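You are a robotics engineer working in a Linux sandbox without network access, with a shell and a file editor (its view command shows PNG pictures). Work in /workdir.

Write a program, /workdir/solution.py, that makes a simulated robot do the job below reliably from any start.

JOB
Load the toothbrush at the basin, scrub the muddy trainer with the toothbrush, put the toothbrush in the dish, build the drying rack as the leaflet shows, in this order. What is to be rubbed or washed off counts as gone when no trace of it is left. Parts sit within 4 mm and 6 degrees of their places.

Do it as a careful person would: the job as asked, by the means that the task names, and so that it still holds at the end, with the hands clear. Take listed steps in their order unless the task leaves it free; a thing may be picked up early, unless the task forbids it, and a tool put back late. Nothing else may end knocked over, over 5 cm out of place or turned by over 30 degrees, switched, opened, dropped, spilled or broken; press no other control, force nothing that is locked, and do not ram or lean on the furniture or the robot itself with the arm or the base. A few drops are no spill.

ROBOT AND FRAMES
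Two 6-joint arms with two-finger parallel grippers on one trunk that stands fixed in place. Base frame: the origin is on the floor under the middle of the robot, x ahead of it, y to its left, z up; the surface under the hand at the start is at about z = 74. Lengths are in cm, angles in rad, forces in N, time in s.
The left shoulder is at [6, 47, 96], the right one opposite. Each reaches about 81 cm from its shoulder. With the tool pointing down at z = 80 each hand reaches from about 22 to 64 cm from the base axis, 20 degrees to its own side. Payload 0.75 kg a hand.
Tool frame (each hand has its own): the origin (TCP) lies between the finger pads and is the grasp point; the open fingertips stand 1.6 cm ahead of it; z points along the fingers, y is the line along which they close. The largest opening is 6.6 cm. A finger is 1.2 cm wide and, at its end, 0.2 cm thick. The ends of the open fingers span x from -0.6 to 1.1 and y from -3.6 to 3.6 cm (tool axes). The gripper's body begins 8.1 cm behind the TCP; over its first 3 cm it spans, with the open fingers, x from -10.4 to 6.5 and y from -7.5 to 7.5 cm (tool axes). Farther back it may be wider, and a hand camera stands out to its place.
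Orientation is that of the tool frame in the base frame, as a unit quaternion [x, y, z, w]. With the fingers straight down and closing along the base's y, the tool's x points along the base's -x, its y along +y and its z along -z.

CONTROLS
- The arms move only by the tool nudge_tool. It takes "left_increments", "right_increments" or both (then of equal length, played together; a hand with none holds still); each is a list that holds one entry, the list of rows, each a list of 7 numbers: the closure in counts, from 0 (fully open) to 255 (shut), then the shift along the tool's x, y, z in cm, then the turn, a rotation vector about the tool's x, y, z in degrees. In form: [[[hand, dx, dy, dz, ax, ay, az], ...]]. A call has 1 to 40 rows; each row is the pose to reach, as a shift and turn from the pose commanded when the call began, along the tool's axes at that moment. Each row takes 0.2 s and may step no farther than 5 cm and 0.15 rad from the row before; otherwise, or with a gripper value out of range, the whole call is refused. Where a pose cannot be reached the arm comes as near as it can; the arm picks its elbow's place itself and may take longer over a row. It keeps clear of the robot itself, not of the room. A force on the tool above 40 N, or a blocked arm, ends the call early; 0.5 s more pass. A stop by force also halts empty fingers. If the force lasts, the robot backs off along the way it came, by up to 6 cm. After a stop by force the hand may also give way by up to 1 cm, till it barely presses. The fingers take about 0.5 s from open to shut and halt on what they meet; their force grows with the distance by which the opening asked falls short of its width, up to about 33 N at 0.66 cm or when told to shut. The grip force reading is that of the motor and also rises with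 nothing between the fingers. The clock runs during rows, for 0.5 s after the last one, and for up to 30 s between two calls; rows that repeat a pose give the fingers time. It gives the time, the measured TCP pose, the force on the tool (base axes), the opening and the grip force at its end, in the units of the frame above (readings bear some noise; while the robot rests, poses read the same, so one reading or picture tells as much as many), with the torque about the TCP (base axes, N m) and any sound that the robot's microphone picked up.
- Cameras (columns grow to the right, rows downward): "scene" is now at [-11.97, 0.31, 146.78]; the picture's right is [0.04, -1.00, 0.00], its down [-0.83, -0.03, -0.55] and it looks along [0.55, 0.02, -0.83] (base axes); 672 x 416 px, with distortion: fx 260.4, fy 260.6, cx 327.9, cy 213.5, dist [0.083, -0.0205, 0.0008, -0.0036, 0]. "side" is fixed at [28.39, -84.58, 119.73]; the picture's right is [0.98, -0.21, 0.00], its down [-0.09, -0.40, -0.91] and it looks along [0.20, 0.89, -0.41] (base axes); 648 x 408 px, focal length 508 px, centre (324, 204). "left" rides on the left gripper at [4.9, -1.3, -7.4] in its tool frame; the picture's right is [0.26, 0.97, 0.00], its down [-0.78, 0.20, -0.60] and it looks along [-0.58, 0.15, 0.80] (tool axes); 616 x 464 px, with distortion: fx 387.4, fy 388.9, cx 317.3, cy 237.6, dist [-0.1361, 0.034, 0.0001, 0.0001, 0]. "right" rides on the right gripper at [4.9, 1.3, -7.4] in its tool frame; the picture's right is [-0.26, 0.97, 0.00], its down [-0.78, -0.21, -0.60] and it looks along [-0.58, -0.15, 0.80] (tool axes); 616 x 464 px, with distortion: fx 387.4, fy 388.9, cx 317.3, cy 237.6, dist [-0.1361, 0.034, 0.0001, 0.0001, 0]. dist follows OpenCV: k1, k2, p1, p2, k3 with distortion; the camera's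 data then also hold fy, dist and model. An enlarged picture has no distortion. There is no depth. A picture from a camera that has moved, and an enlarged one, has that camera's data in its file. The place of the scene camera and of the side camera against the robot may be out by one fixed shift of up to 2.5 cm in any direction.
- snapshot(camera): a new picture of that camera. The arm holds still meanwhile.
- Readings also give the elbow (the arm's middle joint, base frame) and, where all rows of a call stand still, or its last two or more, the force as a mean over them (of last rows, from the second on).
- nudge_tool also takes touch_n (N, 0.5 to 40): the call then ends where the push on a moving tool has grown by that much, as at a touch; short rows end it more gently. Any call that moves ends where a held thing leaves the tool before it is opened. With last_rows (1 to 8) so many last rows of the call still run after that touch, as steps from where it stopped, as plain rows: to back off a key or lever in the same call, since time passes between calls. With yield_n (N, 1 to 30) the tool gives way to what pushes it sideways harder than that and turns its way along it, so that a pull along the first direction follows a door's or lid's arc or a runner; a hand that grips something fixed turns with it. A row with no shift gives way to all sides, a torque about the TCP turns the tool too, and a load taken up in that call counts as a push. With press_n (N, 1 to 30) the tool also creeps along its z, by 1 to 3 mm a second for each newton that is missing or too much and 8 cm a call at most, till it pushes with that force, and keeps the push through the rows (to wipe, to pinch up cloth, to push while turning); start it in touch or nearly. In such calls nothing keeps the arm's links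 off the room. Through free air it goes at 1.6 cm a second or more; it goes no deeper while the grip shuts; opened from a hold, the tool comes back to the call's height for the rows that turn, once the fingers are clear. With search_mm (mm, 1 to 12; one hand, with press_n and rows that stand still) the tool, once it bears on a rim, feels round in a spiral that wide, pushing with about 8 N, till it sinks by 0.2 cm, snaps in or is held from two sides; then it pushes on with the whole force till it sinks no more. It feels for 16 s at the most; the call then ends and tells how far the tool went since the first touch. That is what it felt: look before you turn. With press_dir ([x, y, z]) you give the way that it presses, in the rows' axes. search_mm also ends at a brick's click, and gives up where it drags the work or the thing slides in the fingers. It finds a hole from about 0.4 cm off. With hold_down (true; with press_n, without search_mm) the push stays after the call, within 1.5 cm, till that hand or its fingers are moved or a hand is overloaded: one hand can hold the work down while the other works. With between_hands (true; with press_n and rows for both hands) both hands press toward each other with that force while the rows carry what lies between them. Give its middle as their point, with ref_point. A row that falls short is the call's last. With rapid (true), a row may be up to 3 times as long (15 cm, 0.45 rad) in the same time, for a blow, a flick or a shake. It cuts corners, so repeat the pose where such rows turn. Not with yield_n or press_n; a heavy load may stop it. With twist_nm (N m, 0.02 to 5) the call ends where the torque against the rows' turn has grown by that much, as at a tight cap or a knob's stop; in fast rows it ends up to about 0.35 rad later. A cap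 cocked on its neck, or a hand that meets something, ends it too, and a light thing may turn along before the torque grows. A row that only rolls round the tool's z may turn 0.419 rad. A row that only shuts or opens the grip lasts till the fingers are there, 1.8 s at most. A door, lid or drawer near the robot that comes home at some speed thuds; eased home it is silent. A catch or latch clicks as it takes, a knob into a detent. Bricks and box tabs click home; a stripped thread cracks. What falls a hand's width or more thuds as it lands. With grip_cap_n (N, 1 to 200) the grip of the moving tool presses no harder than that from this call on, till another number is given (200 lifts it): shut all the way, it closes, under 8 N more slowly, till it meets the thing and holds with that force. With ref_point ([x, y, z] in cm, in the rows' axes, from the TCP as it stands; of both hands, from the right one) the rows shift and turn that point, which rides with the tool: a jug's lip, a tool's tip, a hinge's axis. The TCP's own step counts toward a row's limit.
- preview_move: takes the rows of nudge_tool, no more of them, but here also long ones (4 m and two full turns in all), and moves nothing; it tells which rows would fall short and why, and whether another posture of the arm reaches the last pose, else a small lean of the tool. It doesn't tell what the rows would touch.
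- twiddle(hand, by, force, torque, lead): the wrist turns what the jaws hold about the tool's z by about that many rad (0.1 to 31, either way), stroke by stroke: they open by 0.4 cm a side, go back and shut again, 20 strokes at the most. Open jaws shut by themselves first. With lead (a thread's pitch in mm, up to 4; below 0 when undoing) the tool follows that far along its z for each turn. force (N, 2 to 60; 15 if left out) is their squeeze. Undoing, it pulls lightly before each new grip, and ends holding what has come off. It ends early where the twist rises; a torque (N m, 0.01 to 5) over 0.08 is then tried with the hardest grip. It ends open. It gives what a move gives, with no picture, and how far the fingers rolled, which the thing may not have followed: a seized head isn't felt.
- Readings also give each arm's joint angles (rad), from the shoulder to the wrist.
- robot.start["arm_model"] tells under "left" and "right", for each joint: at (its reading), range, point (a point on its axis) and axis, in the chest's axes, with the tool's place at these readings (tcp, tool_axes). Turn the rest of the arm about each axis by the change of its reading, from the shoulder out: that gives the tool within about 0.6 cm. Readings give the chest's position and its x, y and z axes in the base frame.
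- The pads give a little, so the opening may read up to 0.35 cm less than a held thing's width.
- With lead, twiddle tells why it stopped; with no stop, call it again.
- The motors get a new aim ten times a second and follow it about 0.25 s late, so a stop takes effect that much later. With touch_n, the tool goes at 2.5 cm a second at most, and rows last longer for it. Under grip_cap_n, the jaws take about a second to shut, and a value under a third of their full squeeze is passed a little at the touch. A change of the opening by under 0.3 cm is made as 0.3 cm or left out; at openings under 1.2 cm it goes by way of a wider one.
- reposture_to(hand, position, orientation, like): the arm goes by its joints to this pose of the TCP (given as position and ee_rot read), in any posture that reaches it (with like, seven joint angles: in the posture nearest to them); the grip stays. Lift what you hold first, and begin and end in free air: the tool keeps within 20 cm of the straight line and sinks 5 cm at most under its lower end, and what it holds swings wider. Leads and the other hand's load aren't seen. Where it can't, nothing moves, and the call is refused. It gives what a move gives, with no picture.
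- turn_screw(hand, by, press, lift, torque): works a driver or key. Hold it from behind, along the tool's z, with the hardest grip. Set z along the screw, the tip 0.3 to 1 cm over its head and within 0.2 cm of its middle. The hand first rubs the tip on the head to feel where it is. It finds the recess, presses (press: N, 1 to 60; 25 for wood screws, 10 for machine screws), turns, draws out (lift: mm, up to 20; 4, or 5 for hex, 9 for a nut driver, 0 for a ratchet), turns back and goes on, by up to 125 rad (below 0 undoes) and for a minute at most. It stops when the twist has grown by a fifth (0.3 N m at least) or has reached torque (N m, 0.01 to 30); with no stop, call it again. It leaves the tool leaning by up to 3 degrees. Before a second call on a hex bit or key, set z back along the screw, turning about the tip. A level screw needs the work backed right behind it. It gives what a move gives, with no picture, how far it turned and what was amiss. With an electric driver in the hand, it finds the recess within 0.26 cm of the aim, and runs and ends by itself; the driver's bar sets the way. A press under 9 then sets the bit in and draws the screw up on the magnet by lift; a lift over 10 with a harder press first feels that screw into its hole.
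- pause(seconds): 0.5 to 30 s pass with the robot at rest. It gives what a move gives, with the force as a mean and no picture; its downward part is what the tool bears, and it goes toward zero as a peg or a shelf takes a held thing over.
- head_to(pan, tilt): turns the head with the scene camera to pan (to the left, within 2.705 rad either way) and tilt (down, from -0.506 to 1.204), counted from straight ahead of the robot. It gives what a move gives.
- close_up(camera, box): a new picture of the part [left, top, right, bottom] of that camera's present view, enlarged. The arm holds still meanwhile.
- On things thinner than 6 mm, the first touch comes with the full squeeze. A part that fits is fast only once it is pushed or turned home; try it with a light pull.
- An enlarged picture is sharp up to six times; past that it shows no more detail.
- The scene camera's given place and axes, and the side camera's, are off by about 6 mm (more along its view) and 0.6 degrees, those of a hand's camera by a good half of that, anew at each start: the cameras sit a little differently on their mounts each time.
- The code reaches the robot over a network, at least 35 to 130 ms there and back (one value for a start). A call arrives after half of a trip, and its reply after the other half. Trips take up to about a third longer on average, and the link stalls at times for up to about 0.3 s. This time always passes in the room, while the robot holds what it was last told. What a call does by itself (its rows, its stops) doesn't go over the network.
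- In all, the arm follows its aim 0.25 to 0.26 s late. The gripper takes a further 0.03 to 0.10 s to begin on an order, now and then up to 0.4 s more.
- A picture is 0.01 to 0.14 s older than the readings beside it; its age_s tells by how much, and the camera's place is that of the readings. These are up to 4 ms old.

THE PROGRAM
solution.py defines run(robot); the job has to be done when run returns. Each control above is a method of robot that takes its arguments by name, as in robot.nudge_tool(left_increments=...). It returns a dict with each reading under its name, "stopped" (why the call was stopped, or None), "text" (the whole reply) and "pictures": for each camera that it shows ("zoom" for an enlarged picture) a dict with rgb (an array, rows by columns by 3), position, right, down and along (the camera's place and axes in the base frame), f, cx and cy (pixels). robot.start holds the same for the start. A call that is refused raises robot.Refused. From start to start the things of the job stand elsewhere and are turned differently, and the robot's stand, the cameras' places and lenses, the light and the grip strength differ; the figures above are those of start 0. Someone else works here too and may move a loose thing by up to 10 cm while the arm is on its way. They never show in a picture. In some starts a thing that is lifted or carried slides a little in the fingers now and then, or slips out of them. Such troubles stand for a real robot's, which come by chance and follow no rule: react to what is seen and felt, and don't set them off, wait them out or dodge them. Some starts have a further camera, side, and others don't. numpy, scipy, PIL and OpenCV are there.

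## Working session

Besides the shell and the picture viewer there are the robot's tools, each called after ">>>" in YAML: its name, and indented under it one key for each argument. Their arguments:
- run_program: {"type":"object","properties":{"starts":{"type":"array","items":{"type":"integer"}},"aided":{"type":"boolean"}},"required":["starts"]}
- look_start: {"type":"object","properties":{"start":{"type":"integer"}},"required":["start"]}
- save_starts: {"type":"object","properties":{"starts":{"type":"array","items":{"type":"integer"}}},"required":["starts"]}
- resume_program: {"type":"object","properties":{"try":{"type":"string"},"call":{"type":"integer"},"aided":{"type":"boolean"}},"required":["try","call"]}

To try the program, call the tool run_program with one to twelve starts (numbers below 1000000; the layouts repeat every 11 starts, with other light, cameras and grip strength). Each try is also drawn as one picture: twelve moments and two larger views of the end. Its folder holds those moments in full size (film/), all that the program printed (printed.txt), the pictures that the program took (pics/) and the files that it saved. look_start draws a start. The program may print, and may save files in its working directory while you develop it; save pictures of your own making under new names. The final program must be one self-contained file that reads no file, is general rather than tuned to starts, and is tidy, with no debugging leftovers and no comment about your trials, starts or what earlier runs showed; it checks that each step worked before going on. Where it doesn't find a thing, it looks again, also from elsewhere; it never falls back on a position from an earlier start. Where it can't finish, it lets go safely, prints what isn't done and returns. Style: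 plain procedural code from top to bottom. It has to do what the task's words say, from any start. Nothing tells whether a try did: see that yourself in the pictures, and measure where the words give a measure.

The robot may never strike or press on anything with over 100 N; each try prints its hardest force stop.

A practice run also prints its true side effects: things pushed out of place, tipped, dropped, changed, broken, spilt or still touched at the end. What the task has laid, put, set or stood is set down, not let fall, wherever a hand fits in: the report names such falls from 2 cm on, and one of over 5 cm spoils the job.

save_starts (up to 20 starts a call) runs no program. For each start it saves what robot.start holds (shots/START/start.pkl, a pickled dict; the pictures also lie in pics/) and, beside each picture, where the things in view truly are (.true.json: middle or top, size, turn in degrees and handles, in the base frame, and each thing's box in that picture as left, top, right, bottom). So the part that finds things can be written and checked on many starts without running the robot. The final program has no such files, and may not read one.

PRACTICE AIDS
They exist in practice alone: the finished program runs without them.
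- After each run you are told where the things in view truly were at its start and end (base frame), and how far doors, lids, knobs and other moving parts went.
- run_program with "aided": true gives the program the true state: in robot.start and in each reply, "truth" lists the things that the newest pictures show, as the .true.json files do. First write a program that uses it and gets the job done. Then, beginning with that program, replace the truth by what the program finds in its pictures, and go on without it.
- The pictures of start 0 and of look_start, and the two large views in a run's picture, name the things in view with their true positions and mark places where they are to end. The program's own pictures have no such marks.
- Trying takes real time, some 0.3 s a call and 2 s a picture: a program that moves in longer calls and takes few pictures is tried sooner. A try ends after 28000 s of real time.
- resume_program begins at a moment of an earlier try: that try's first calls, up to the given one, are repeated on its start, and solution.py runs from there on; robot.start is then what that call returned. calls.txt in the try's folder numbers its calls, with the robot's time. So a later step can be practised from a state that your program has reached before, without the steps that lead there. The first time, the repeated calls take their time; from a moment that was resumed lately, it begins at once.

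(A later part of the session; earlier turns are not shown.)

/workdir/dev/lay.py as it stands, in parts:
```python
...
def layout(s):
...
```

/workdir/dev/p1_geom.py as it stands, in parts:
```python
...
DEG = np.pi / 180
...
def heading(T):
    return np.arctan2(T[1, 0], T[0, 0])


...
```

```bash
cd /workdir/dev && cat p8_grasp.py p9_carry.py pa_wash.py pb_job.py d_aid.py t_dev.py
```

```text
# ---------------------------------------------------------------- choosing grasps

def pointing_at(place, R, opening, depth):
    """The tool turned as R, pointing at the place, with its open fingers reaching so deep below it."""
    lowest = (finger_points(opening) @ R[2]).min()
    return pose(np.array(place) - R[:, 2] * (lowest + depth) / R[2, 2], R)


def grasps_of(thing):
    """Ways to take the thing: the tool's pose in its frame, the opening, the width held and what speaks against it."""
    kind, found = thing['kind'], []

    def add(place, R, opening, depth, width, cost, final=True):
        G = inverse(thing['lying']) @ pointing_at(apply(thing['lying'], place), R, opening, depth)
        found.append(dict(G=G, opening=opening, width=width, cost=cost, final=final))

    for yaw in (0, 180):
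        for pitch in range(-55, 56, 5):
            slant = (pitch / 50) ** 2
            if kind == 'brush':
                for x in range(-6, 1):
                    add((x, 0, 0.35), aim(yaw, pitch), 2.6, 1.0, 1.15, 0.3 * slant - 0.1 * x)
            elif kind == 'rail' and abs(pitch) <= 45:
                for y, lean in box((-7, -3.5, 0, 3.5, 7), (-15, 0, 15), [0])[:, :2]:
                    add((0, y, 0), aim(yaw + 90, pitch, lean), 2.8, 0.75, 1.2,
                        0.4 * slant + (y / 8) ** 2 + abs(lean) / 40)
            elif kind == 'insole' and abs(pitch) <= 45:
                add((-2, thing['side'] * 0.2, 0.2), aim(yaw, pitch), OPEN, 1.3, 5.3, 0.6 * slant)
            elif kind == 'trainer' and abs(pitch) <= 40:
                for wall, lean in ((thing['side'], 19), (-thing['side'], 14)):
                    R = rx(wall * lean * DEG) @ aim(yaw, pitch)
                    add((-5.2, wall * 2.5, 7.0), R, 2.3, 1.3, 0.35, 0.6 * slant)
            elif kind == 'frame':
                for x in (-3, 0, 3):
                    add((x, 0, 12.2), aim(yaw, pitch), 3.2, 0.45, 1.4, 0.8 * slant + abs(x) / 5)
                    add((x, 0, 5.2), aim(yaw, pitch), 3.2, 0.45, 1.4, 0.4 * slant + abs(x) / 10, False)
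                for x, lean in box((-6, 6), (-15, 0, 15), [0])[:, :2]:
                    add((x, 0, 8.7), aim(yaw + 90, pitch, lean), 3.2, 0.45, 1.4, 0.4 * slant + 0.5 + abs(lean) / 20, False)
    tree = cKDTree(thing['skin'])
    return [grasp for grasp in found if tree.query(apply(grasp['G'], BODY_SKIN))[0].min() > 1.2]


def backed(T, distance):
    """T drawn up between the open fingers' planes; drawn straight back where the fingers lie over each other."""
    way = np.array([0, 0, 1]) - T[:3, 1] * T[2, 1] if abs(T[2, 1]) < 0.7 else -T[:3, 2]
    return moved(T, way / length(way) * distance)


def comfort(arm, T, opening, top):
    """How well the arm gets down to T with this opening, by reach and room: under 0 not at all, 1 at best."""
    reach = min(ease(arm, T), ease(arm, backed(T, 3)) + 0.15)
    if reach <= 0:
        return -1.0
    if above(top, apply(T, finger_points(opening))) < 0.05:
        return -1.0
    return min(reach / 0.6, (above(top, arm_points(arm, joints_to(arm, T))) - 0.3) / 1.5, 1.0)


def worth(comforts, grasp):
    return -np.inf if min(comforts) <= 0 else -sum((1 - value) ** 2 for value in comforts) - grasp['cost']


def holds(world, thing, T, top, among=None):
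    """The arms and grasps that can take or leave the thing at T, with their comfort."""
    among = among or [(arm, grasp) for arm in world['arms'].values() for grasp in thing['grasps']]
    rated = [(arm, grasp, comfort(arm, T @ grasp['G'], grasp['opening'], top)) for arm, grasp, *_ in among]
    return sorted([hold for hold in rated if hold[2] > 0], key=lambda hold: -worth(hold[2:], hold[1]))


def best_between(world, thing, options, T, top):
    """Of the holds at one end of a move, the best that also serves at its other end T: worth, arm, grasp."""
    rated = [(worth([value, comfort(arm, T @ grasp['G'], grasp['opening'], top)], grasp), arm, grasp)
             for arm, grasp, value in options]
    return max(rated, key=lambda option: option[0], default=(-np.inf, None, None))


def stopovers(world, thing, goal):
    """Free places where the thing can be left on its way, to be taken anew: on the rack, else on the table."""
    things, kind, found = world['things'], thing['kind'], []
    if kind in ('trainer', 'insole'):
        tray = things['tray']['T']
        top = heights(world, [other for other in things.values() if other is thing or other['kind'] != kind], 1.0)
        found += [(tray @ pose([0, y, goal[2, 3] - TABLE]), top)
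                  for y in ((-5.6, 5.6) if kind == 'trainer' else np.arange(-6.0, 6.1, 1.5))]
    if kind != 'insole':
        lying = pose([0, 0, 0.6], thing['T'][:3, :3]) if kind == 'brush' else thing['lying']
        top = heights(world, [thing], 2.0)
        found += [(pose([x, y, TABLE], rz(yaw * DEG)) @ lying, top) for x in range(30, 60, 4) for y in range(-48, 49, 4)
                  for yaw in ((-20, 0, 20) if kind == 'trainer' else range(0, 360, 30))]
    return [T for T, top in found if above(top, apply(T, thing['skin'])) > -0.3]


def next_move(world, thing, goals):
    """The arm and the grasp with which to take the thing, and the pose to bring it to: a goal or a stopover."""
    top = heights(world, [thing])
    here = holds(world, thing, thing['T'], top)
    final = [hold for hold in here if hold[1]['final']]
    best = max([(*best_between(world, thing, final, goal, top), goal) for goal in goals], key=lambda move: move[0])
    if best[0] < -0.9:
        among = [(arm, grasp) for arm in world['arms'].values() for grasp in thing['grasps'] if grasp['final']]
        there = [hold for goal in goals for hold in some_of(holds(world, thing, goal, top, among), 6)]
        for T in stopovers(world, thing, goals[0]):
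            second = best_between(world, thing, there, T, top)[0] - 0.6 - length(gap(thing['T'], T)[:3]) / 200
            if second > best[0]:
                first, arm, grasp = best_between(world, thing, some_of(here, 12), T, top)
                best = max(best, (0.5 * first + second, arm, grasp, T), key=lambda move: move[0])
    note('move', thing['name'], best[0])
    if best[0] == -np.inf:
        raise Trouble("no arm can bring the %s to its place" % thing['name'])
    return best[1:]


def some_of(options, count):
    """For each arm, so many of the holds, spread over the better ones."""
    chosen = []
    for hand in SIDE:
        own = [hold for hold in options if hold[0]['hand'] == hand][:4 * count]
        chosen += own[::len(own) // count + 1]
    return chosen


# ---------------------------------------------------------------- taking and leaving

IN_HAND = np.r_[[0.25] * 3, [7 * DEG] * 3]
SQUEEZE = dict(insole=8)


def about(thing, point, spread):
    """The covariance of the thing's pose, if it may shift so far and turn so far about that point."""
    A = np.eye(6)
    A[:3, 3:] = np.cross(np.eye(3), thing['T'][:3, 3] - point).T
    return A @ np.diag(spread ** 2) @ A.T


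def look(world, arm, thing, spread=None, spans=(20, 16, 12, 8, 5, 3, 3)):
    """Fits the hand and the thing to the hand's picture and an enlarged one of the scene. Tells if it is there."""
    spread = about(thing, tool(arm)[:3, 3], IN_HAND) if spread is None else spread
    views = [hand_view(world, arm), scene_view(world, corners_of(thing))]
    body, before = views[0]['body'], thing['T']
    things = [thing] + [other for other in known(world) if other is not thing]
    pinched = thing is arm['held'] and thing['kind'] == 'trainer'
    unsure = np.hypot(doubt(arm, arm['q']), np.r_[[0.1] * 3, [0.2 * DEG] * 3])
    result = fit(views, things, [(body, unsure), (thing, spread)], spans, things[pinched:])
    note('look', thing['name'], 'hand', gap(tool(arm), body['T']) * U, 'thing', gap(before, thing['T']) * U, result['share'][0], int(result['seen'][0]), versus(world, thing, views, things))
    if not pinched and (result['share'][0] < 0.55 or result['seen'][0] < 100):
        thing['T'] = before
        return False
    arm['looks'].append(dict(q=arm['q'], T=body['T'], cover=result['cover'][:6, :6]))
    calibrate(arm)
    if pinched:
        thing['T'] = tool(arm) @ inverse(arm['grasp'])
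    elif thing is arm['held']:
        arm['grasp'] = inverse(thing['T']) @ tool(arm)
    return True


def park(world, arm):
    travel(world, arm, parking(arm), 4.0)
    if arm['adrift']:
        swing_to(world, arm, joints_to(arm, parking(arm)))


def pick(world, arm, thing, grasp):
    """Takes the thing and lifts it a little. Tells whether the hand has it."""
    goal, arm['opening'] = thing['T'] @ grasp['G'], grasp['opening']
    hover = corners_of(thing)[:, 2].max() + 1.5 - apply(goal, finger_points(grasp['opening']))[:, 2].min()
    travel(world, arm, within_reach(arm, backed(goal, hover)))
    if not look(world, arm, thing, ON_TABLE / 2):
        return False
    goal = thing['T'] @ grasp['G']
    glide(world, arm, backed(goal, hover - 1))
    glide(world, arm, goal, 1.0)
    settle(world, arm, goal, 0.12)
    note('at grasp', gap(tool(arm), goal) * U)
    set_jaws(world, arm, 0, grip_cap_n=SQUEEZE.get(thing['kind'], 200))
    note('width', arm['width'], gap(tool(arm), goal) * U)
    arm['held'], arm['grasp'] = thing, inverse(thing['T']) @ tool(arm)
    glide(world, arm, raised(tool(arm), 2), 0.7, False)
    note('width', arm['width'])
    return thing['kind'] == 'trainer' or look(world, arm, thing)


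def let_go(world, arm, opening):
    arm['held'] = None
    set_jaws(world, arm, opening)


def put(world, arm, goal, grasp):
    """Sets the held thing down at the goal and lifts the hand off it."""
    thing = arm['held']
    travel(world, arm, within_reach(arm, raised(goal @ arm['grasp'], 3)), 2.0)
    look(world, arm, thing)
    glide(world, arm, raised(goal @ arm['grasp'], 1.0), 1.0)
    settle(world, arm, raised(goal @ arm['grasp'], 0.5), 0.1)
    glide(world, arm, raised(goal @ arm['grasp'], -0.15), 0.5, False)
    note('down', gap(thing['T'], goal) * U)
    let_go(world, arm, grasp['opening'])
    glide(world, arm, backed(tool(arm), 6), 1.0, False)
    thing['T'] = goal
    look(world, arm, thing, ON_TABLE / 2)
    note('placed', gap(thing['T'], goal) * U)


# ---------------------------------------------------------------- washing

BRISTLES = np.array([7.55, 0, -0.75])
TOE = box(np.arange(4.6, 11.6, 0.1), np.arange(-3.2, 3.21, 0.1), [0])[:, :2]


def on_upper(trainer, spots):
    """The points of the trainer's upper over these spots of its own ground plan, in the base frame."""
    rows = np.array([np.interp(spots[:, 0], UPPER[:, 0], column) for column in UPPER.T]).T
    z = [np.interp(trainer['side'] * y, row[2:7], row[9:14]) for y, row in zip(spots[:, 1], rows)]
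    return apply(trainer['T'], np.c_[spots, z])


def normal_at(trainer, spot):
    a, b, c, d = on_upper(trainer, spot + np.array([[1.2, 0], [-1.2, 0], [0, 1.2], [0, -1.2]]))
    return np.cross(a - b, c - d) / length(np.cross(a - b, c - d))


def brush_on(point, normal, yaw, dip):
    """The brush with its bristles on the point, heading so many degrees, its head lower by dip degrees."""
    across = np.cross(normal, rz(yaw * DEG)[:, 0])
    across /= length(across)
    return pose(point, np.c_[np.cross(across, normal), across, normal] @ ry(dip * DEG)) @ pose(-BRISTLES)


def dip_poses(world):
    """The brush with its bristles under water and its handle clear of the basin's rim."""
    centre = world['things']['basin']['T'][:3, 3] + (0, 0, 1.7)
    return [(brush_on(centre + beyond * rz(yaw * DEG)[:, 0], np.array([0, 0, 1.0]), yaw, dip), 0.05 * beyond)
            for yaw in range(-70, 31, 10) for beyond, dip in ((-1, 36), (0.5, 30), (2, 26))]


def scrub_poses(world, trainer, spot):
    """The brush on the spot with its handle clear of everything, each pose with what speaks against it."""
    brush, point, normal = world['things']['toothbrush'], on_upper(trainer, spot[None])[0], normal_at(trainer, spot)
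    top, handle = heights(world, [brush], 1.5), brush['skin'][brush['skin'][:, 0] < 2]
    found = [(brush_on(point, up / length(up), yaw, dip), dip / 40 + 0.3 * share)
             for share in (0, 0.5, 1) for up in [normal + share * ((0, 0, 1) - normal)]
             for yaw in range(-180, 180, 15) for dip in (0, 8, 16, 24)]
    return [(T, cost) for T, cost in found if above(top, apply(T, handle)) > 0.1]


def dish_poses(world):
    """The brush in the middle of the dish, its bristles just over the floor."""
    return [world['things']['dish']['T'] @ pose([0, 0, 1.3], rz((yaw + more) * DEG))
            for yaw in (0, 180) for more in (0, -6, 6)]


def best_pose(arm, G, options, top):
    """Of the poses of a thing held by G, with their costs, the best for the arm: its worth and the pose."""
    rated = [(worth([comfort(arm, T @ G, 1.6, top)], dict(cost=cost)), T) for T, cost in options]
    return max(rated, key=lambda pair: pair[0], default=(-np.inf, None))


def washing_hold(world, trainer, spot):
    """The arm and the grasp that serve best for taking the brush, dipping it, scrubbing and putting it away."""
    brush = world['things']['toothbrush']
    top, dips, scrubs = heights(world, [brush]), dip_poses(world), scrub_poses(world, trainer, spot)
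    best = (-np.inf, None, None)
    for arm, grasp, value in holds(world, brush, brush['T'], top):
        total = worth([value], grasp)
        for options, least in ((dips, -np.inf), (scrubs, -np.inf), ([(T, 0) for T in dish_poses(world)], -1)):
            if total > best[0]:
                total += max(best_pose(arm, grasp['G'], options, top)[0], least)
        best = max(best, (total, arm, grasp), key=lambda hold: hold[0])
    note('washing hold', best[0])
    if best[1] is None:
        raise Trouble('no arm can bring the toothbrush to the basin and the trainer')
    return best[1:]


# ---------------------------------------------------------------- the job

def places(world, kind):
    """Where the leaflet puts the parts of a kind: for each place, the poses that are alike there."""
    tray, half = world['things']['tray']['T'], pose(R=rz(np.pi))
    if kind == 'trainer':
        return [[tray @ pose([0, y, 0.82])] for y in (-5.6, 5.6)]
    if kind == 'frame':
        return [[tray @ pose([0, y, 0.4]), tray @ pose([0, y, 0.4]) @ half] for y in (-13.2, 13.2)]
    if kind == 'rail':
        return [[tray @ pose([x, 0, 16.0]), tray @ pose([x, 0, 16.0]) @ half] for x in (6, -6)]
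    return [[tray @ pose([0, y, 16.6])] for y in (5.6, -5.6)]


# ---- development aids
import pickle, time
np.set_printoptions(precision=2, suppress=True, linewidth=200)
def truth_poses(truth):
    out = {}; seen = set()
    for t in truth:
        n = t['name']
        if 'centre' not in t or 'yaw' not in t or (n, tuple(t['centre'])) in seen: continue
        seen.add((n, tuple(t['centre']))); c = np.array(t['centre']); a = t['yaw'] * DEG; g = np.r_[c[:2], TABLE]
        if n == 'rack tray': out['tray'] = pose(g, rz(a + np.pi / 2))
        if n == 'side frame': out['frame' + '12'['frame1' in out]] = pose(c, rz(a - np.pi / 2) @ rx(np.pi / 2)) @ pose([0, 0, -8.25])
        if n == 'cross rail': out['rail' + '12'['rail1' in out]] = pose(c, rz(a + np.pi / 2))
        if 'washed insole' in n: out[n.split()[0] + ' insole'] = pose(c, rz(a)) @ pose([4.85, -(.3 if 'left' in n else -.3), -.2])
        if 'trainer' in n: out['left trainer' if 'washed' in n else 'right trainer'] = pose(g, rz(a))
        if n == 'toothbrush': out['toothbrush'] = pose(c + [0, 0, .03], rz(a))
        if n == 'basin': out['basin'] = pose(g)
        if n == 'dish': out['dish'] = pose(g, rz(a + np.pi / 2))
    return out
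NOTES = []
def note(*a):
    line_ = ' '.join(('%.2f' % x if isinstance(x, float) else str(x)) for x in a)
    NOTES.append(line_)
    with open('notes.txt', 'a') as f: f.write(line_ + '\n')
class Spy:
    """records every call for offline replay"""
    def __init__(self, robot):
        self.r = robot; self.start = robot.start; self.Refused = robot.Refused; self.log = [('start', {}, dict(robot.start))]; self.truth = robot.start.get('truth')
    def __getattr__(self, n):
        f = getattr(self.r, n)
        def g(**k):
            r = f(**k); self.log.append((n, k, dict(r))); self.last = r; return r
        return g
    def dump(self): pickle.dump(self.log, open('log.pkl', 'wb'))
def save_world(world, name):
    pickle.dump({k: v for k, v in world.items() if k != 'robot'}, open(name + '.pkl', 'wb'))
    note('saved', name, 'after call', len(world['robot'].log) - 1)
U = np.array([1, 1, 1, 57.3, 57.3, 57.3])
LOOKS = []
def versus(world, thing, views, things):
    """saves the overlay and compares with the truth"""
    ims = []
    for v in views:
        im = np.clip(215 * np.maximum(v['image'], 0) ** .75, 0, 255).astype(np.uint8); im[~v['valid']] //= 2
        p = outline(v, things, 5.0)
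        if p is not None:
            off, f = find_borders(v, p, 3)
            for q, o, ff in zip(p['pixel'], off, f): cv2.circle(im, tuple(np.int32(np.rint(q * 8))), 7, (0, 255, 0) if ff and abs(o) < 1.8 else (255, 0, 0), -1, cv2.LINE_AA, 3)
        ims.append(cv2.resize(im, (int(im.shape[1] * 416 / im.shape[0]), 416), interpolation=cv2.INTER_AREA))
    n = world.get('calls', 0) + len(world['robot'].log) - 1
    cv2.imwrite('look_%03d.jpg' % n, np.hstack(ims)[:, :, ::-1])
    ts = [t for r in world['robot'].log[-2:] if r != 0 for t in r[2].get('truth', []) if 'centre' in t and t['name'] == TRUE_NAME(thing['name'])]
    tr = [t for r in world['robot'].log if r != 0 for t in r[2].get('truth', []) if t['name'] == 'rack tray']
    if not ts or not tr: return '#%d' % n
    c = centre_of(thing) - np.r_[world['things']['tray']['T'][:2, 3] - tr[-1]['centre'][:2], 0]; t = min(ts, key=lambda t: length(c - t['centre']))
    return '#%d err %s yaw %.1f/%s tilt %.1f/%s' % (n, c - t['centre'], heading(thing['T']) / DEG, t.get('yaw'), np.arccos(min(thing['T'][2, 2], 1)) / DEG, t.get('tilt'))
def TRUE_NAME(name):
    return {'right trainer': 'muddy trainer', 'left trainer': 'washed trainer', 'left insole': 'left washed insole', 'right insole': 'right washed insole'}.get(name, 'side frame' if 'frame' in name else 'cross rail' if 'rail' in name else name)
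def centre_of(thing):
    return apply(thing['T'], {'trainer': (0, 0, 5.3), 'frame': (0, 0, 8.25), 'insole': (-4.85, .3 * thing['side'], .2)}.get(thing['kind'], (0, 0, 0)))
def save_world(world, name):
    n = world.get('calls', 0) + len(world['robot'].log) - 1
    pickle.dump(dict({k: v for k, v in world.items() if k != 'robot'}, calls=n), open(name + '.pkl', 'wb'))
    note('saved', name, 'after call', n)
def load_world(robot, run, name):
    world = pickle.load(open('/workdir/runs/%s/%s.pkl' % (run, name), 'rb')); world['robot'] = robot
    fresh = new_things()
    for n, t in world['things'].items(): t['shape'] = fresh[n]['shape']; t['grasps'] = grasps_of(t)
    return world
def slim(world):
    w = {k: v for k, v in world.items() if k != 'robot'}
    return w
plain_look = look
def look(world, arm, thing, *a, **k):
    if 'offline_look' not in world['robot'].__dict__:
        n = len(world['robot'].log) - 1
        pickle.dump((slim(world), arm['hand'], thing['name'], a, k, n), open('look_%03d.pkl' % (n + 2 + world.get('calls', 0)), 'wb'))
    return plain_look(world, arm, thing, *a, **k)

def bring(world, name, goals):
    thing = world['things'][name]
    for _ in range(3):
        arm, grasp, T = next_move(world, thing, goals)
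        note('==', name, arm['hand'], grasp['G'][:3, 3], grasp['G'][:3, 2])
        if not pick(world, arm, thing, grasp): raise Trouble('pick')
        put(world, arm, T, grasp); park(world, arm)
        if any(T is g for g in goals): return
def force(world, arm): return np.array(world['robot'].last[arm['hand'] + '_force'])
def run(robot):
    robot = Spy(robot)
    try:
        world = load_world(robot, '014_start0', 'aligned'); arm = world['arms']['left']; thing = arm['held']; T = world['goal']
        for dx, dy, da in ((0, .1, 0), (0, -.1, 0), (0, .2, 0), (0, -.2, 0), (0, .3, 0), (0, -.3, 0), (.2, 0, 0), (-.2, 0, 0), (.35, 0, 0), (-.35, 0, 0), (0, 0, 2)):
            G = T @ pose([dx, dy, 0], rz(da * DEG)) @ arm['grasp']
            settle(world, arm, raised(G, 2.75), 0.04); a = gap(T, thing['T']) * U
            glide(world, arm, raised(G, 1.7), 0.4, False); note(dx, dy, da, 'from', a, 'to', gap(T, thing['T']) * U, force(world, arm))
            glide(world, arm, raised(G, 3.2), 0.5, False)
        look(world, arm, thing)
    except Trouble as e: print('TROUBLE', e)
    finally: robot.dump()
```

```bash
cd /workdir/dev && cat dv2.py replay.py lay.py t_plan.py t_plan2.py r7.py t_look.py calls.py ed.py; ls /workdir /workdir/runs /workdir/shots
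```

```text
import pickle,json,glob,sys,time
for f in sorted(glob.glob('/workdir/dev/p[0-9a-z]_*.py'))+['/workdir/dev/d_aid.py']:
    exec(compile(open(f).read(),f,'exec'))
np.set_printoptions(precision=2, suppress=True, linewidth=200)
def tone(view,gain=1.): return np.clip(215*gain*np.maximum(view['image'],0)**.75,0,255).astype(np.uint8)
def overlay(view, things, span=4, gain=1.0, scale=1):
    im = cv2.resize(tone(view,gain), None, fx=scale, fy=scale)
    p = outline(view, things, 4.0)
    if p is not None:
        off, f = find_borders(view, p, span)
        for q, o, ff in zip(p['pixel'], off, f):
            cv2.circle(im, tuple(np.int32(np.rint(((q + .5) * scale - .5) * 8))), 6, (0, 255, 0) if ff and abs(o) < 1.8 else (255, 0, 0), -1, cv2.LINE_AA, 3)
    return im
def wire(view,things,gain=1.,scale=1):
    im = cv2.resize(tone(view,gain), None, fx=scale, fy=scale)
    for n,t,p,_ in paint(view,things)[1]: cv2.polylines(im,[np.int32(((p+.5)*scale-.5)*8)],True,(255,255,0),1,cv2.LINE_AA,3)
    return im
def show(ims, n=2, name='/workdir/m.png'):
    if not isinstance(ims, list): ims = [ims]; n = 1
    h = max(i.shape[0] for i in ims); w = max(i.shape[1] for i in ims); W = np.zeros((h * ((len(ims) + n - 1) // n), w * n, 3), np.uint8)
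    for k, i in enumerate(ims): W[k // n * h:k // n * h + i.shape[0], k % n * w:k % n * w + i.shape[1]] = i
    cv2.imwrite(name, W[:, :, ::-1])
def read_pose(r, h): return pose(r[h + '_position'], Rotation.from_quat(r[h + '_ee_rot']).as_matrix())
exec(open('/workdir/dev/dv2.py').read())
class Replay:
    class Refused(Exception): pass
    def __init__(s, run):
        s.log0 = pickle.load(open('/workdir/runs/%s/log.pkl' % run, 'rb')); s.start = s.log0[0][2]; s.k = 0; s.log=[0]
    def __getattr__(s, n):
        def g(**k):
            s.k += 1; s.log.append(0)
            name, kw, r = s.log0[s.k]
            assert name == n, (s.k, name, n)
            return r
        return g
def note(*a): print(' '.join(('%.2f' % x if isinstance(x, float) else str(x)) for x in a))
def truth_of(reply, name):
    key={'right trainer':'muddy trainer','left trainer':'washed trainer','left insole':'left washed insole','right insole':'right washed insole'}.get(name, 'side frame' if 'frame' in name else 'cross rail' if 'rail' in name else name)
    return [t for t in reply.get('truth',[]) if t['name']==key and 'centre' in t]
def centre_of(thing):
    c={'trainer':(0,0,5.3),'frame':(0,0,8.25),'insole':(-4.85,.3*thing['side'],.2),'brush':(0,0,0)}.get(thing['kind'],(0,0,0))
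    return apply(thing['T'],c)
def relook(run,n,log=None):
    world,hand,name,a,k,at=pickle.load(open('/workdir/runs/%s/look_%03d.pkl'%(run,n),'rb'))
    R=Replay.__new__(Replay); R.log0=log or pickle.load(open('/workdir/runs/%s/log.pkl'%run,'rb')); R.k=at; R.log=[0]*(at+1); R.offline_look=1
    world['robot']=R; fresh=new_things()
    for m,t in world['things'].items(): t['shape']=fresh[m]['shape']
    return world,world['arms'][hand],world['things'][name],a,k
def against_truth(world,thing):
    R=world['robot']; c=centre_of(thing)
    ts=truth_of(R.log0[R.k][2],thing['name'])+truth_of(R.log0[R.k-1][2],thing['name']); tr=truth_of(R.log0[R.k][2],'rack tray')+truth_of(R.start if 'start' in R.__dict__ else R.log0[0][2],'rack tray')
    if not ts: return 'no truth'
    g=np.r_[world['things']['tray']['T'][:2,3]-tr[0]['centre'][:2],0] if tr else 0
    t=min(ts,key=lambda t:length(c-t['centre']))
    return 'err %s yaw %.1f/%s tilt %.1f/%s'%(c-g-t['centre'],heading(thing['T'])/DEG,t.get('yaw'),np.arccos(thing['T'][2,2])/DEG,t.get('tilt'))
exec(open('/workdir/dev/replay.py').read())
def layout(s):
    st=pickle.load(open('/workdir/shots/%d/start.pkl'%s,'rb')); P={}
    tr=[]
    for c in ('scene','side','left','right'):
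        try: t=json.load(open('/workdir/shots/%d/pics/000_%s.true.json'%(s,c)))
        except FileNotFoundError: continue
        tr+=t if isinstance(t,list) else t['things']
    P=truth_poses(tr)
    if 'dish' not in P: P['dish']=pose({0:[34.3,61.7,74],8:[33,53,74]}[s])
    class R: start=st
    w=new_world(R)
    for n,t in w['things'].items():
        t['T']=P[n]
        if t['kind']=='frame' and (t['T'][:3,:3]@inverse(t['lying'])[:3,:3])[2,2]<0: t['T']=t['T']@pose(R=rz(np.pi))
        add_rest(w,t)
    for a in w['arms'].values(): a['q']=joints_to(a,parking(a)); a['order']=a['q']
    return w
def describe(thing,g):
    G=thing['lying']@g['G']; z=G[:3,2]
    return 'at %s z %s cost %.2f'%(np.round(g['G'][:3,3],1),np.round(z,2),g['cost'])
exec(open('/workdir/dev/lay.py').read())
note=lambda *a: print('%.2f'%a[-1],end=' ')
for s in map(int,sys.argv[1:]):
    w=layout(s); th=w['things']; print('== layout',s)
    fr=sorted(['frame1','frame2'],key=lambda n:th[n]['T'][1,3]); ra=sorted(['rail1','rail2'],key=lambda n:-th[n]['T'][1,3])
    for kind,names in (('trainer',['right trainer','left trainer']),('frame',fr),('rail',ra),('insole',['left insole','right insole'])):
        for n,goals in zip(names,places(w,kind)):
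            for k in range(3):
                t0=time.time()
                try: arm,g,T=next_move(w,th[n],goals)
                except Trouble as e: print(e); th[n]['T']=goals[0]; break
                done=any(T is x for x in goals); th[n]['T']=T
                print(n,arm['hand'],describe(th[n],g),'' if done else 'VIA %s %d'%(T[:3,3].round(0),heading(T)/DEG),'%.0fs'%(time.time()-t0))
                if done: break
exec(open('/workdir/dev/lay.py').read())
note=lambda *a: print('%.2f'%a[-1],end=' ')
for s in range(11):
    w=layout(s); th=w['things']; t0=time.time(); tr=th['right trainer']; sp=np.array([8,.3]); b=th['toothbrush']
    try: arm,g=washing_hold(w,tr,sp)
    except Trouble as e: print(s,e); continue
    top=heights(w,[b]); o=[best_pose(arm,g['G'],x,top) for x in (dip_poses(w),scrub_poses(w,tr,sp),[(T,0) for T in dish_poses(w)])]
    print(s,arm['hand'],describe(b,g),'x',g['G'][0,0].round(1),'pick %.2f'%comfort(arm,b['T']@g['G'],3.2,top),*['| %.2f yaw %d dip %d'%(v,heading(T)/DEG,-np.arcsin(T[2,0])/DEG) for v,T in o],'%.0fs'%(time.time()-t0))
exec(open('/workdir/dev/lay.py').read())
for s in (3,7):
    w=layout(s); th=w['things']; tr=th['right trainer']; sp=np.array([8,.3]); b=th['toothbrush']; arm=w['arms']['left']
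    top=heights(w,[b]); D=dip_poses(w); S=scrub_poses(w,tr,sp); print(s,len(S),sorted(set(int(round(heading(T)/DEG/15)*15) for T,c in S)))
    for g in b['grasps']:
        G=g['G']; p=round(np.arctan2(G[0,2],-G[2,2])/DEG); x=round(G[0,3]+G[0,2]*(G[2,3]-.35)/-G[2,2])
        if p in(20,30,40,50) and x in(-5,-1):
            T=b['T']@G; print(p,x,'cam','under' if G[0,0]<0 else 'top','ease %.2f fing %.2f body %.2f'%(ease(arm,T),above(top,apply(T,finger_points(2.6))),above(top,arm_points(arm,joints_to(arm,T)))),'dip %.2f scrub %.2f'%(best_pose(arm,G,D,top)[0],best_pose(arm,G,S,top)[0]))
exec(open('/workdir/dev/replay.py').read())
import os; os.chdir('/tmp/rd')
run=sys.argv[1]; log=pickle.load(open('/workdir/runs/%s/log.pkl'%run,'rb'))
ns=list(map(int,sys.argv[2:])) or sorted(int(f[-7:-4]) for f in glob.glob('/workdir/runs/%s/look_*.pkl'%run))
for n in ns:
    world,arm,thing,a,k=relook(run,n,log)
    out=[]; note=lambda *a: out.append(a)
    look(world,arm,thing,*a,**k); o=out[-1]
    print(n,thing['name'],'hand',o[3],'share %.2f'%o[6],against_truth(world,thing))
exec(open('/workdir/dev/replay.py').read())
run,hand,a,b=sys.argv[1],sys.argv[2],int(sys.argv[3]),int(sys.argv[4]); log=pickle.load(open('/workdir/runs/%s/log.pkl'%run,'rb'))
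off=sum(l[0].isdigit() for l in open('/workdir/runs/%s/calls.txt'%run))-(len(log)-1)
for n in range(a,b+1):
    name,k,r=log[n-off]
    if hand+'_position' in r: print(n,name[:5],len(k.get(hand+'_increments',[[]])[0]),np.array(r[hand+'_position']),'F',np.array(r[hand+'_force']),'M',np.array(r[hand+'_ft_torque']),'w',r[hand+'_gripper_width'],r[hand+'_grip_force'],(r['stopped'] or '')[:60], r['text'][r['text'].find('sound'):][:80] if 'sound' in r['text'] else '')
def sub(f,a,b,n=1):
    s=open(f).read(); assert a in s,(f,a); open(f,'w').write(s.replace(a,b,n))
def swap(f,start,end,new):
    s=open(f).read(); a=s.index(start); b=s.index(end,a) if end else len(s); open(f,'w').write(s[:a]+new+s[b:])
/workdir:
__pycache__
all_scene.png
dev
m.png
m2.png
mont.py
pics
runs
shots
solution.py
start0

/workdir/runs:
002_start0
003_start0
004_start0
005_start0
006_start0
007_start0
007_start6
007_start7
008_start7
009_start7
010_start0
010_start5
010_start8
011_start0
012_start0
013_start0
014_start0
015_start0

/workdir/shots:
0
1
10
2
3
4
5
6
7
8
9
```

View /workdir/start0/pics/000_scene.png

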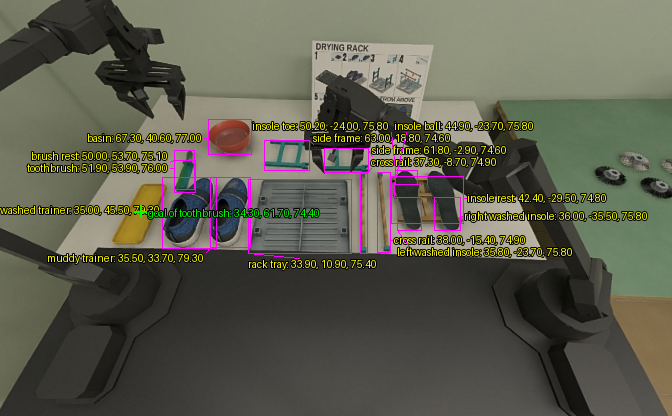

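```bash
cd /workdir/dev && rm -f ba_*.pkl; cat > r8.py <<'E'
exec(open('/workdir/dev/lay.py').read())
for s in range(11):
    w=layout(s); th=w['things']
    print(s,*['%s (%.0f,%.0f) %d |'%(n.split()[0][:6],*th[n]['T'][:2,3],heading(th[n]['T'])/DEG) for n in ('basin','toothbrush','right trainer','left trainer','dish','tray')])
E
python3 r8.py
```

```text
0 basin (67,41) 0 | toothb (52,54) 5 | right (36,34) 3 | left (35,46) 0 | dish (34,62) 0 | tray (34,11) 1 |
1 basin (72,30) 0 | toothb (58,48) -14 | right (46,24) 5 | left (40,36) 0 | dish (35,51) 0 | tray (40,-0) 1 |
2 basin (65,29) 0 | toothb (66,50) 18 | right (38,26) -1 | left (38,39) 4 | dish (36,51) 1 | tray (42,4) 0 |
3 basin (75,34) 0 | toothb (60,50) 4 | right (48,27) 6 | left (40,40) -1 | dish (36,54) 11 | tray (43,4) 0 |
4 basin (71,37) 0 | toothb (60,52) -1 | right (33,31) 11 | left (34,46) -1 | dish (30,62) -6 | tray (36,5) 1 |
5 basin (73,21) 0 | toothb (53,36) -17 | right (32,14) 0 | left (36,26) 1 | dish (32,38) 0 | tray (35,-11) 3 |
6 basin (77,32) 0 | toothb (64,51) -22 | right (39,29) 1 | left (38,41) 0 | dish (36,55) -6 | tray (39,6) 2 |
7 basin (73,29) 0 | toothb (55,45) 5 | right (34,22) -2 | left (40,35) -5 | dish (31,47) -3 | tray (35,0) -1 |
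8 basin (76,32) 0 | toothb (63,51) 26 | right (42,29) -3 | left (40,40) 0 | dish (33,53) 0 | tray (42,4) -2 |
9 basin (63,30) 0 | toothb (55,46) -17 | right (37,22) -3 | left (33,34) 1 | dish (30,51) -21 | tray (37,-0) -2 |
10 basin (65,30) 0 | toothb (62,44) -9 | right (37,23) -4 | left (37,36) -1 | dish (30,50) 13 | tray (36,-1) 3 |
```

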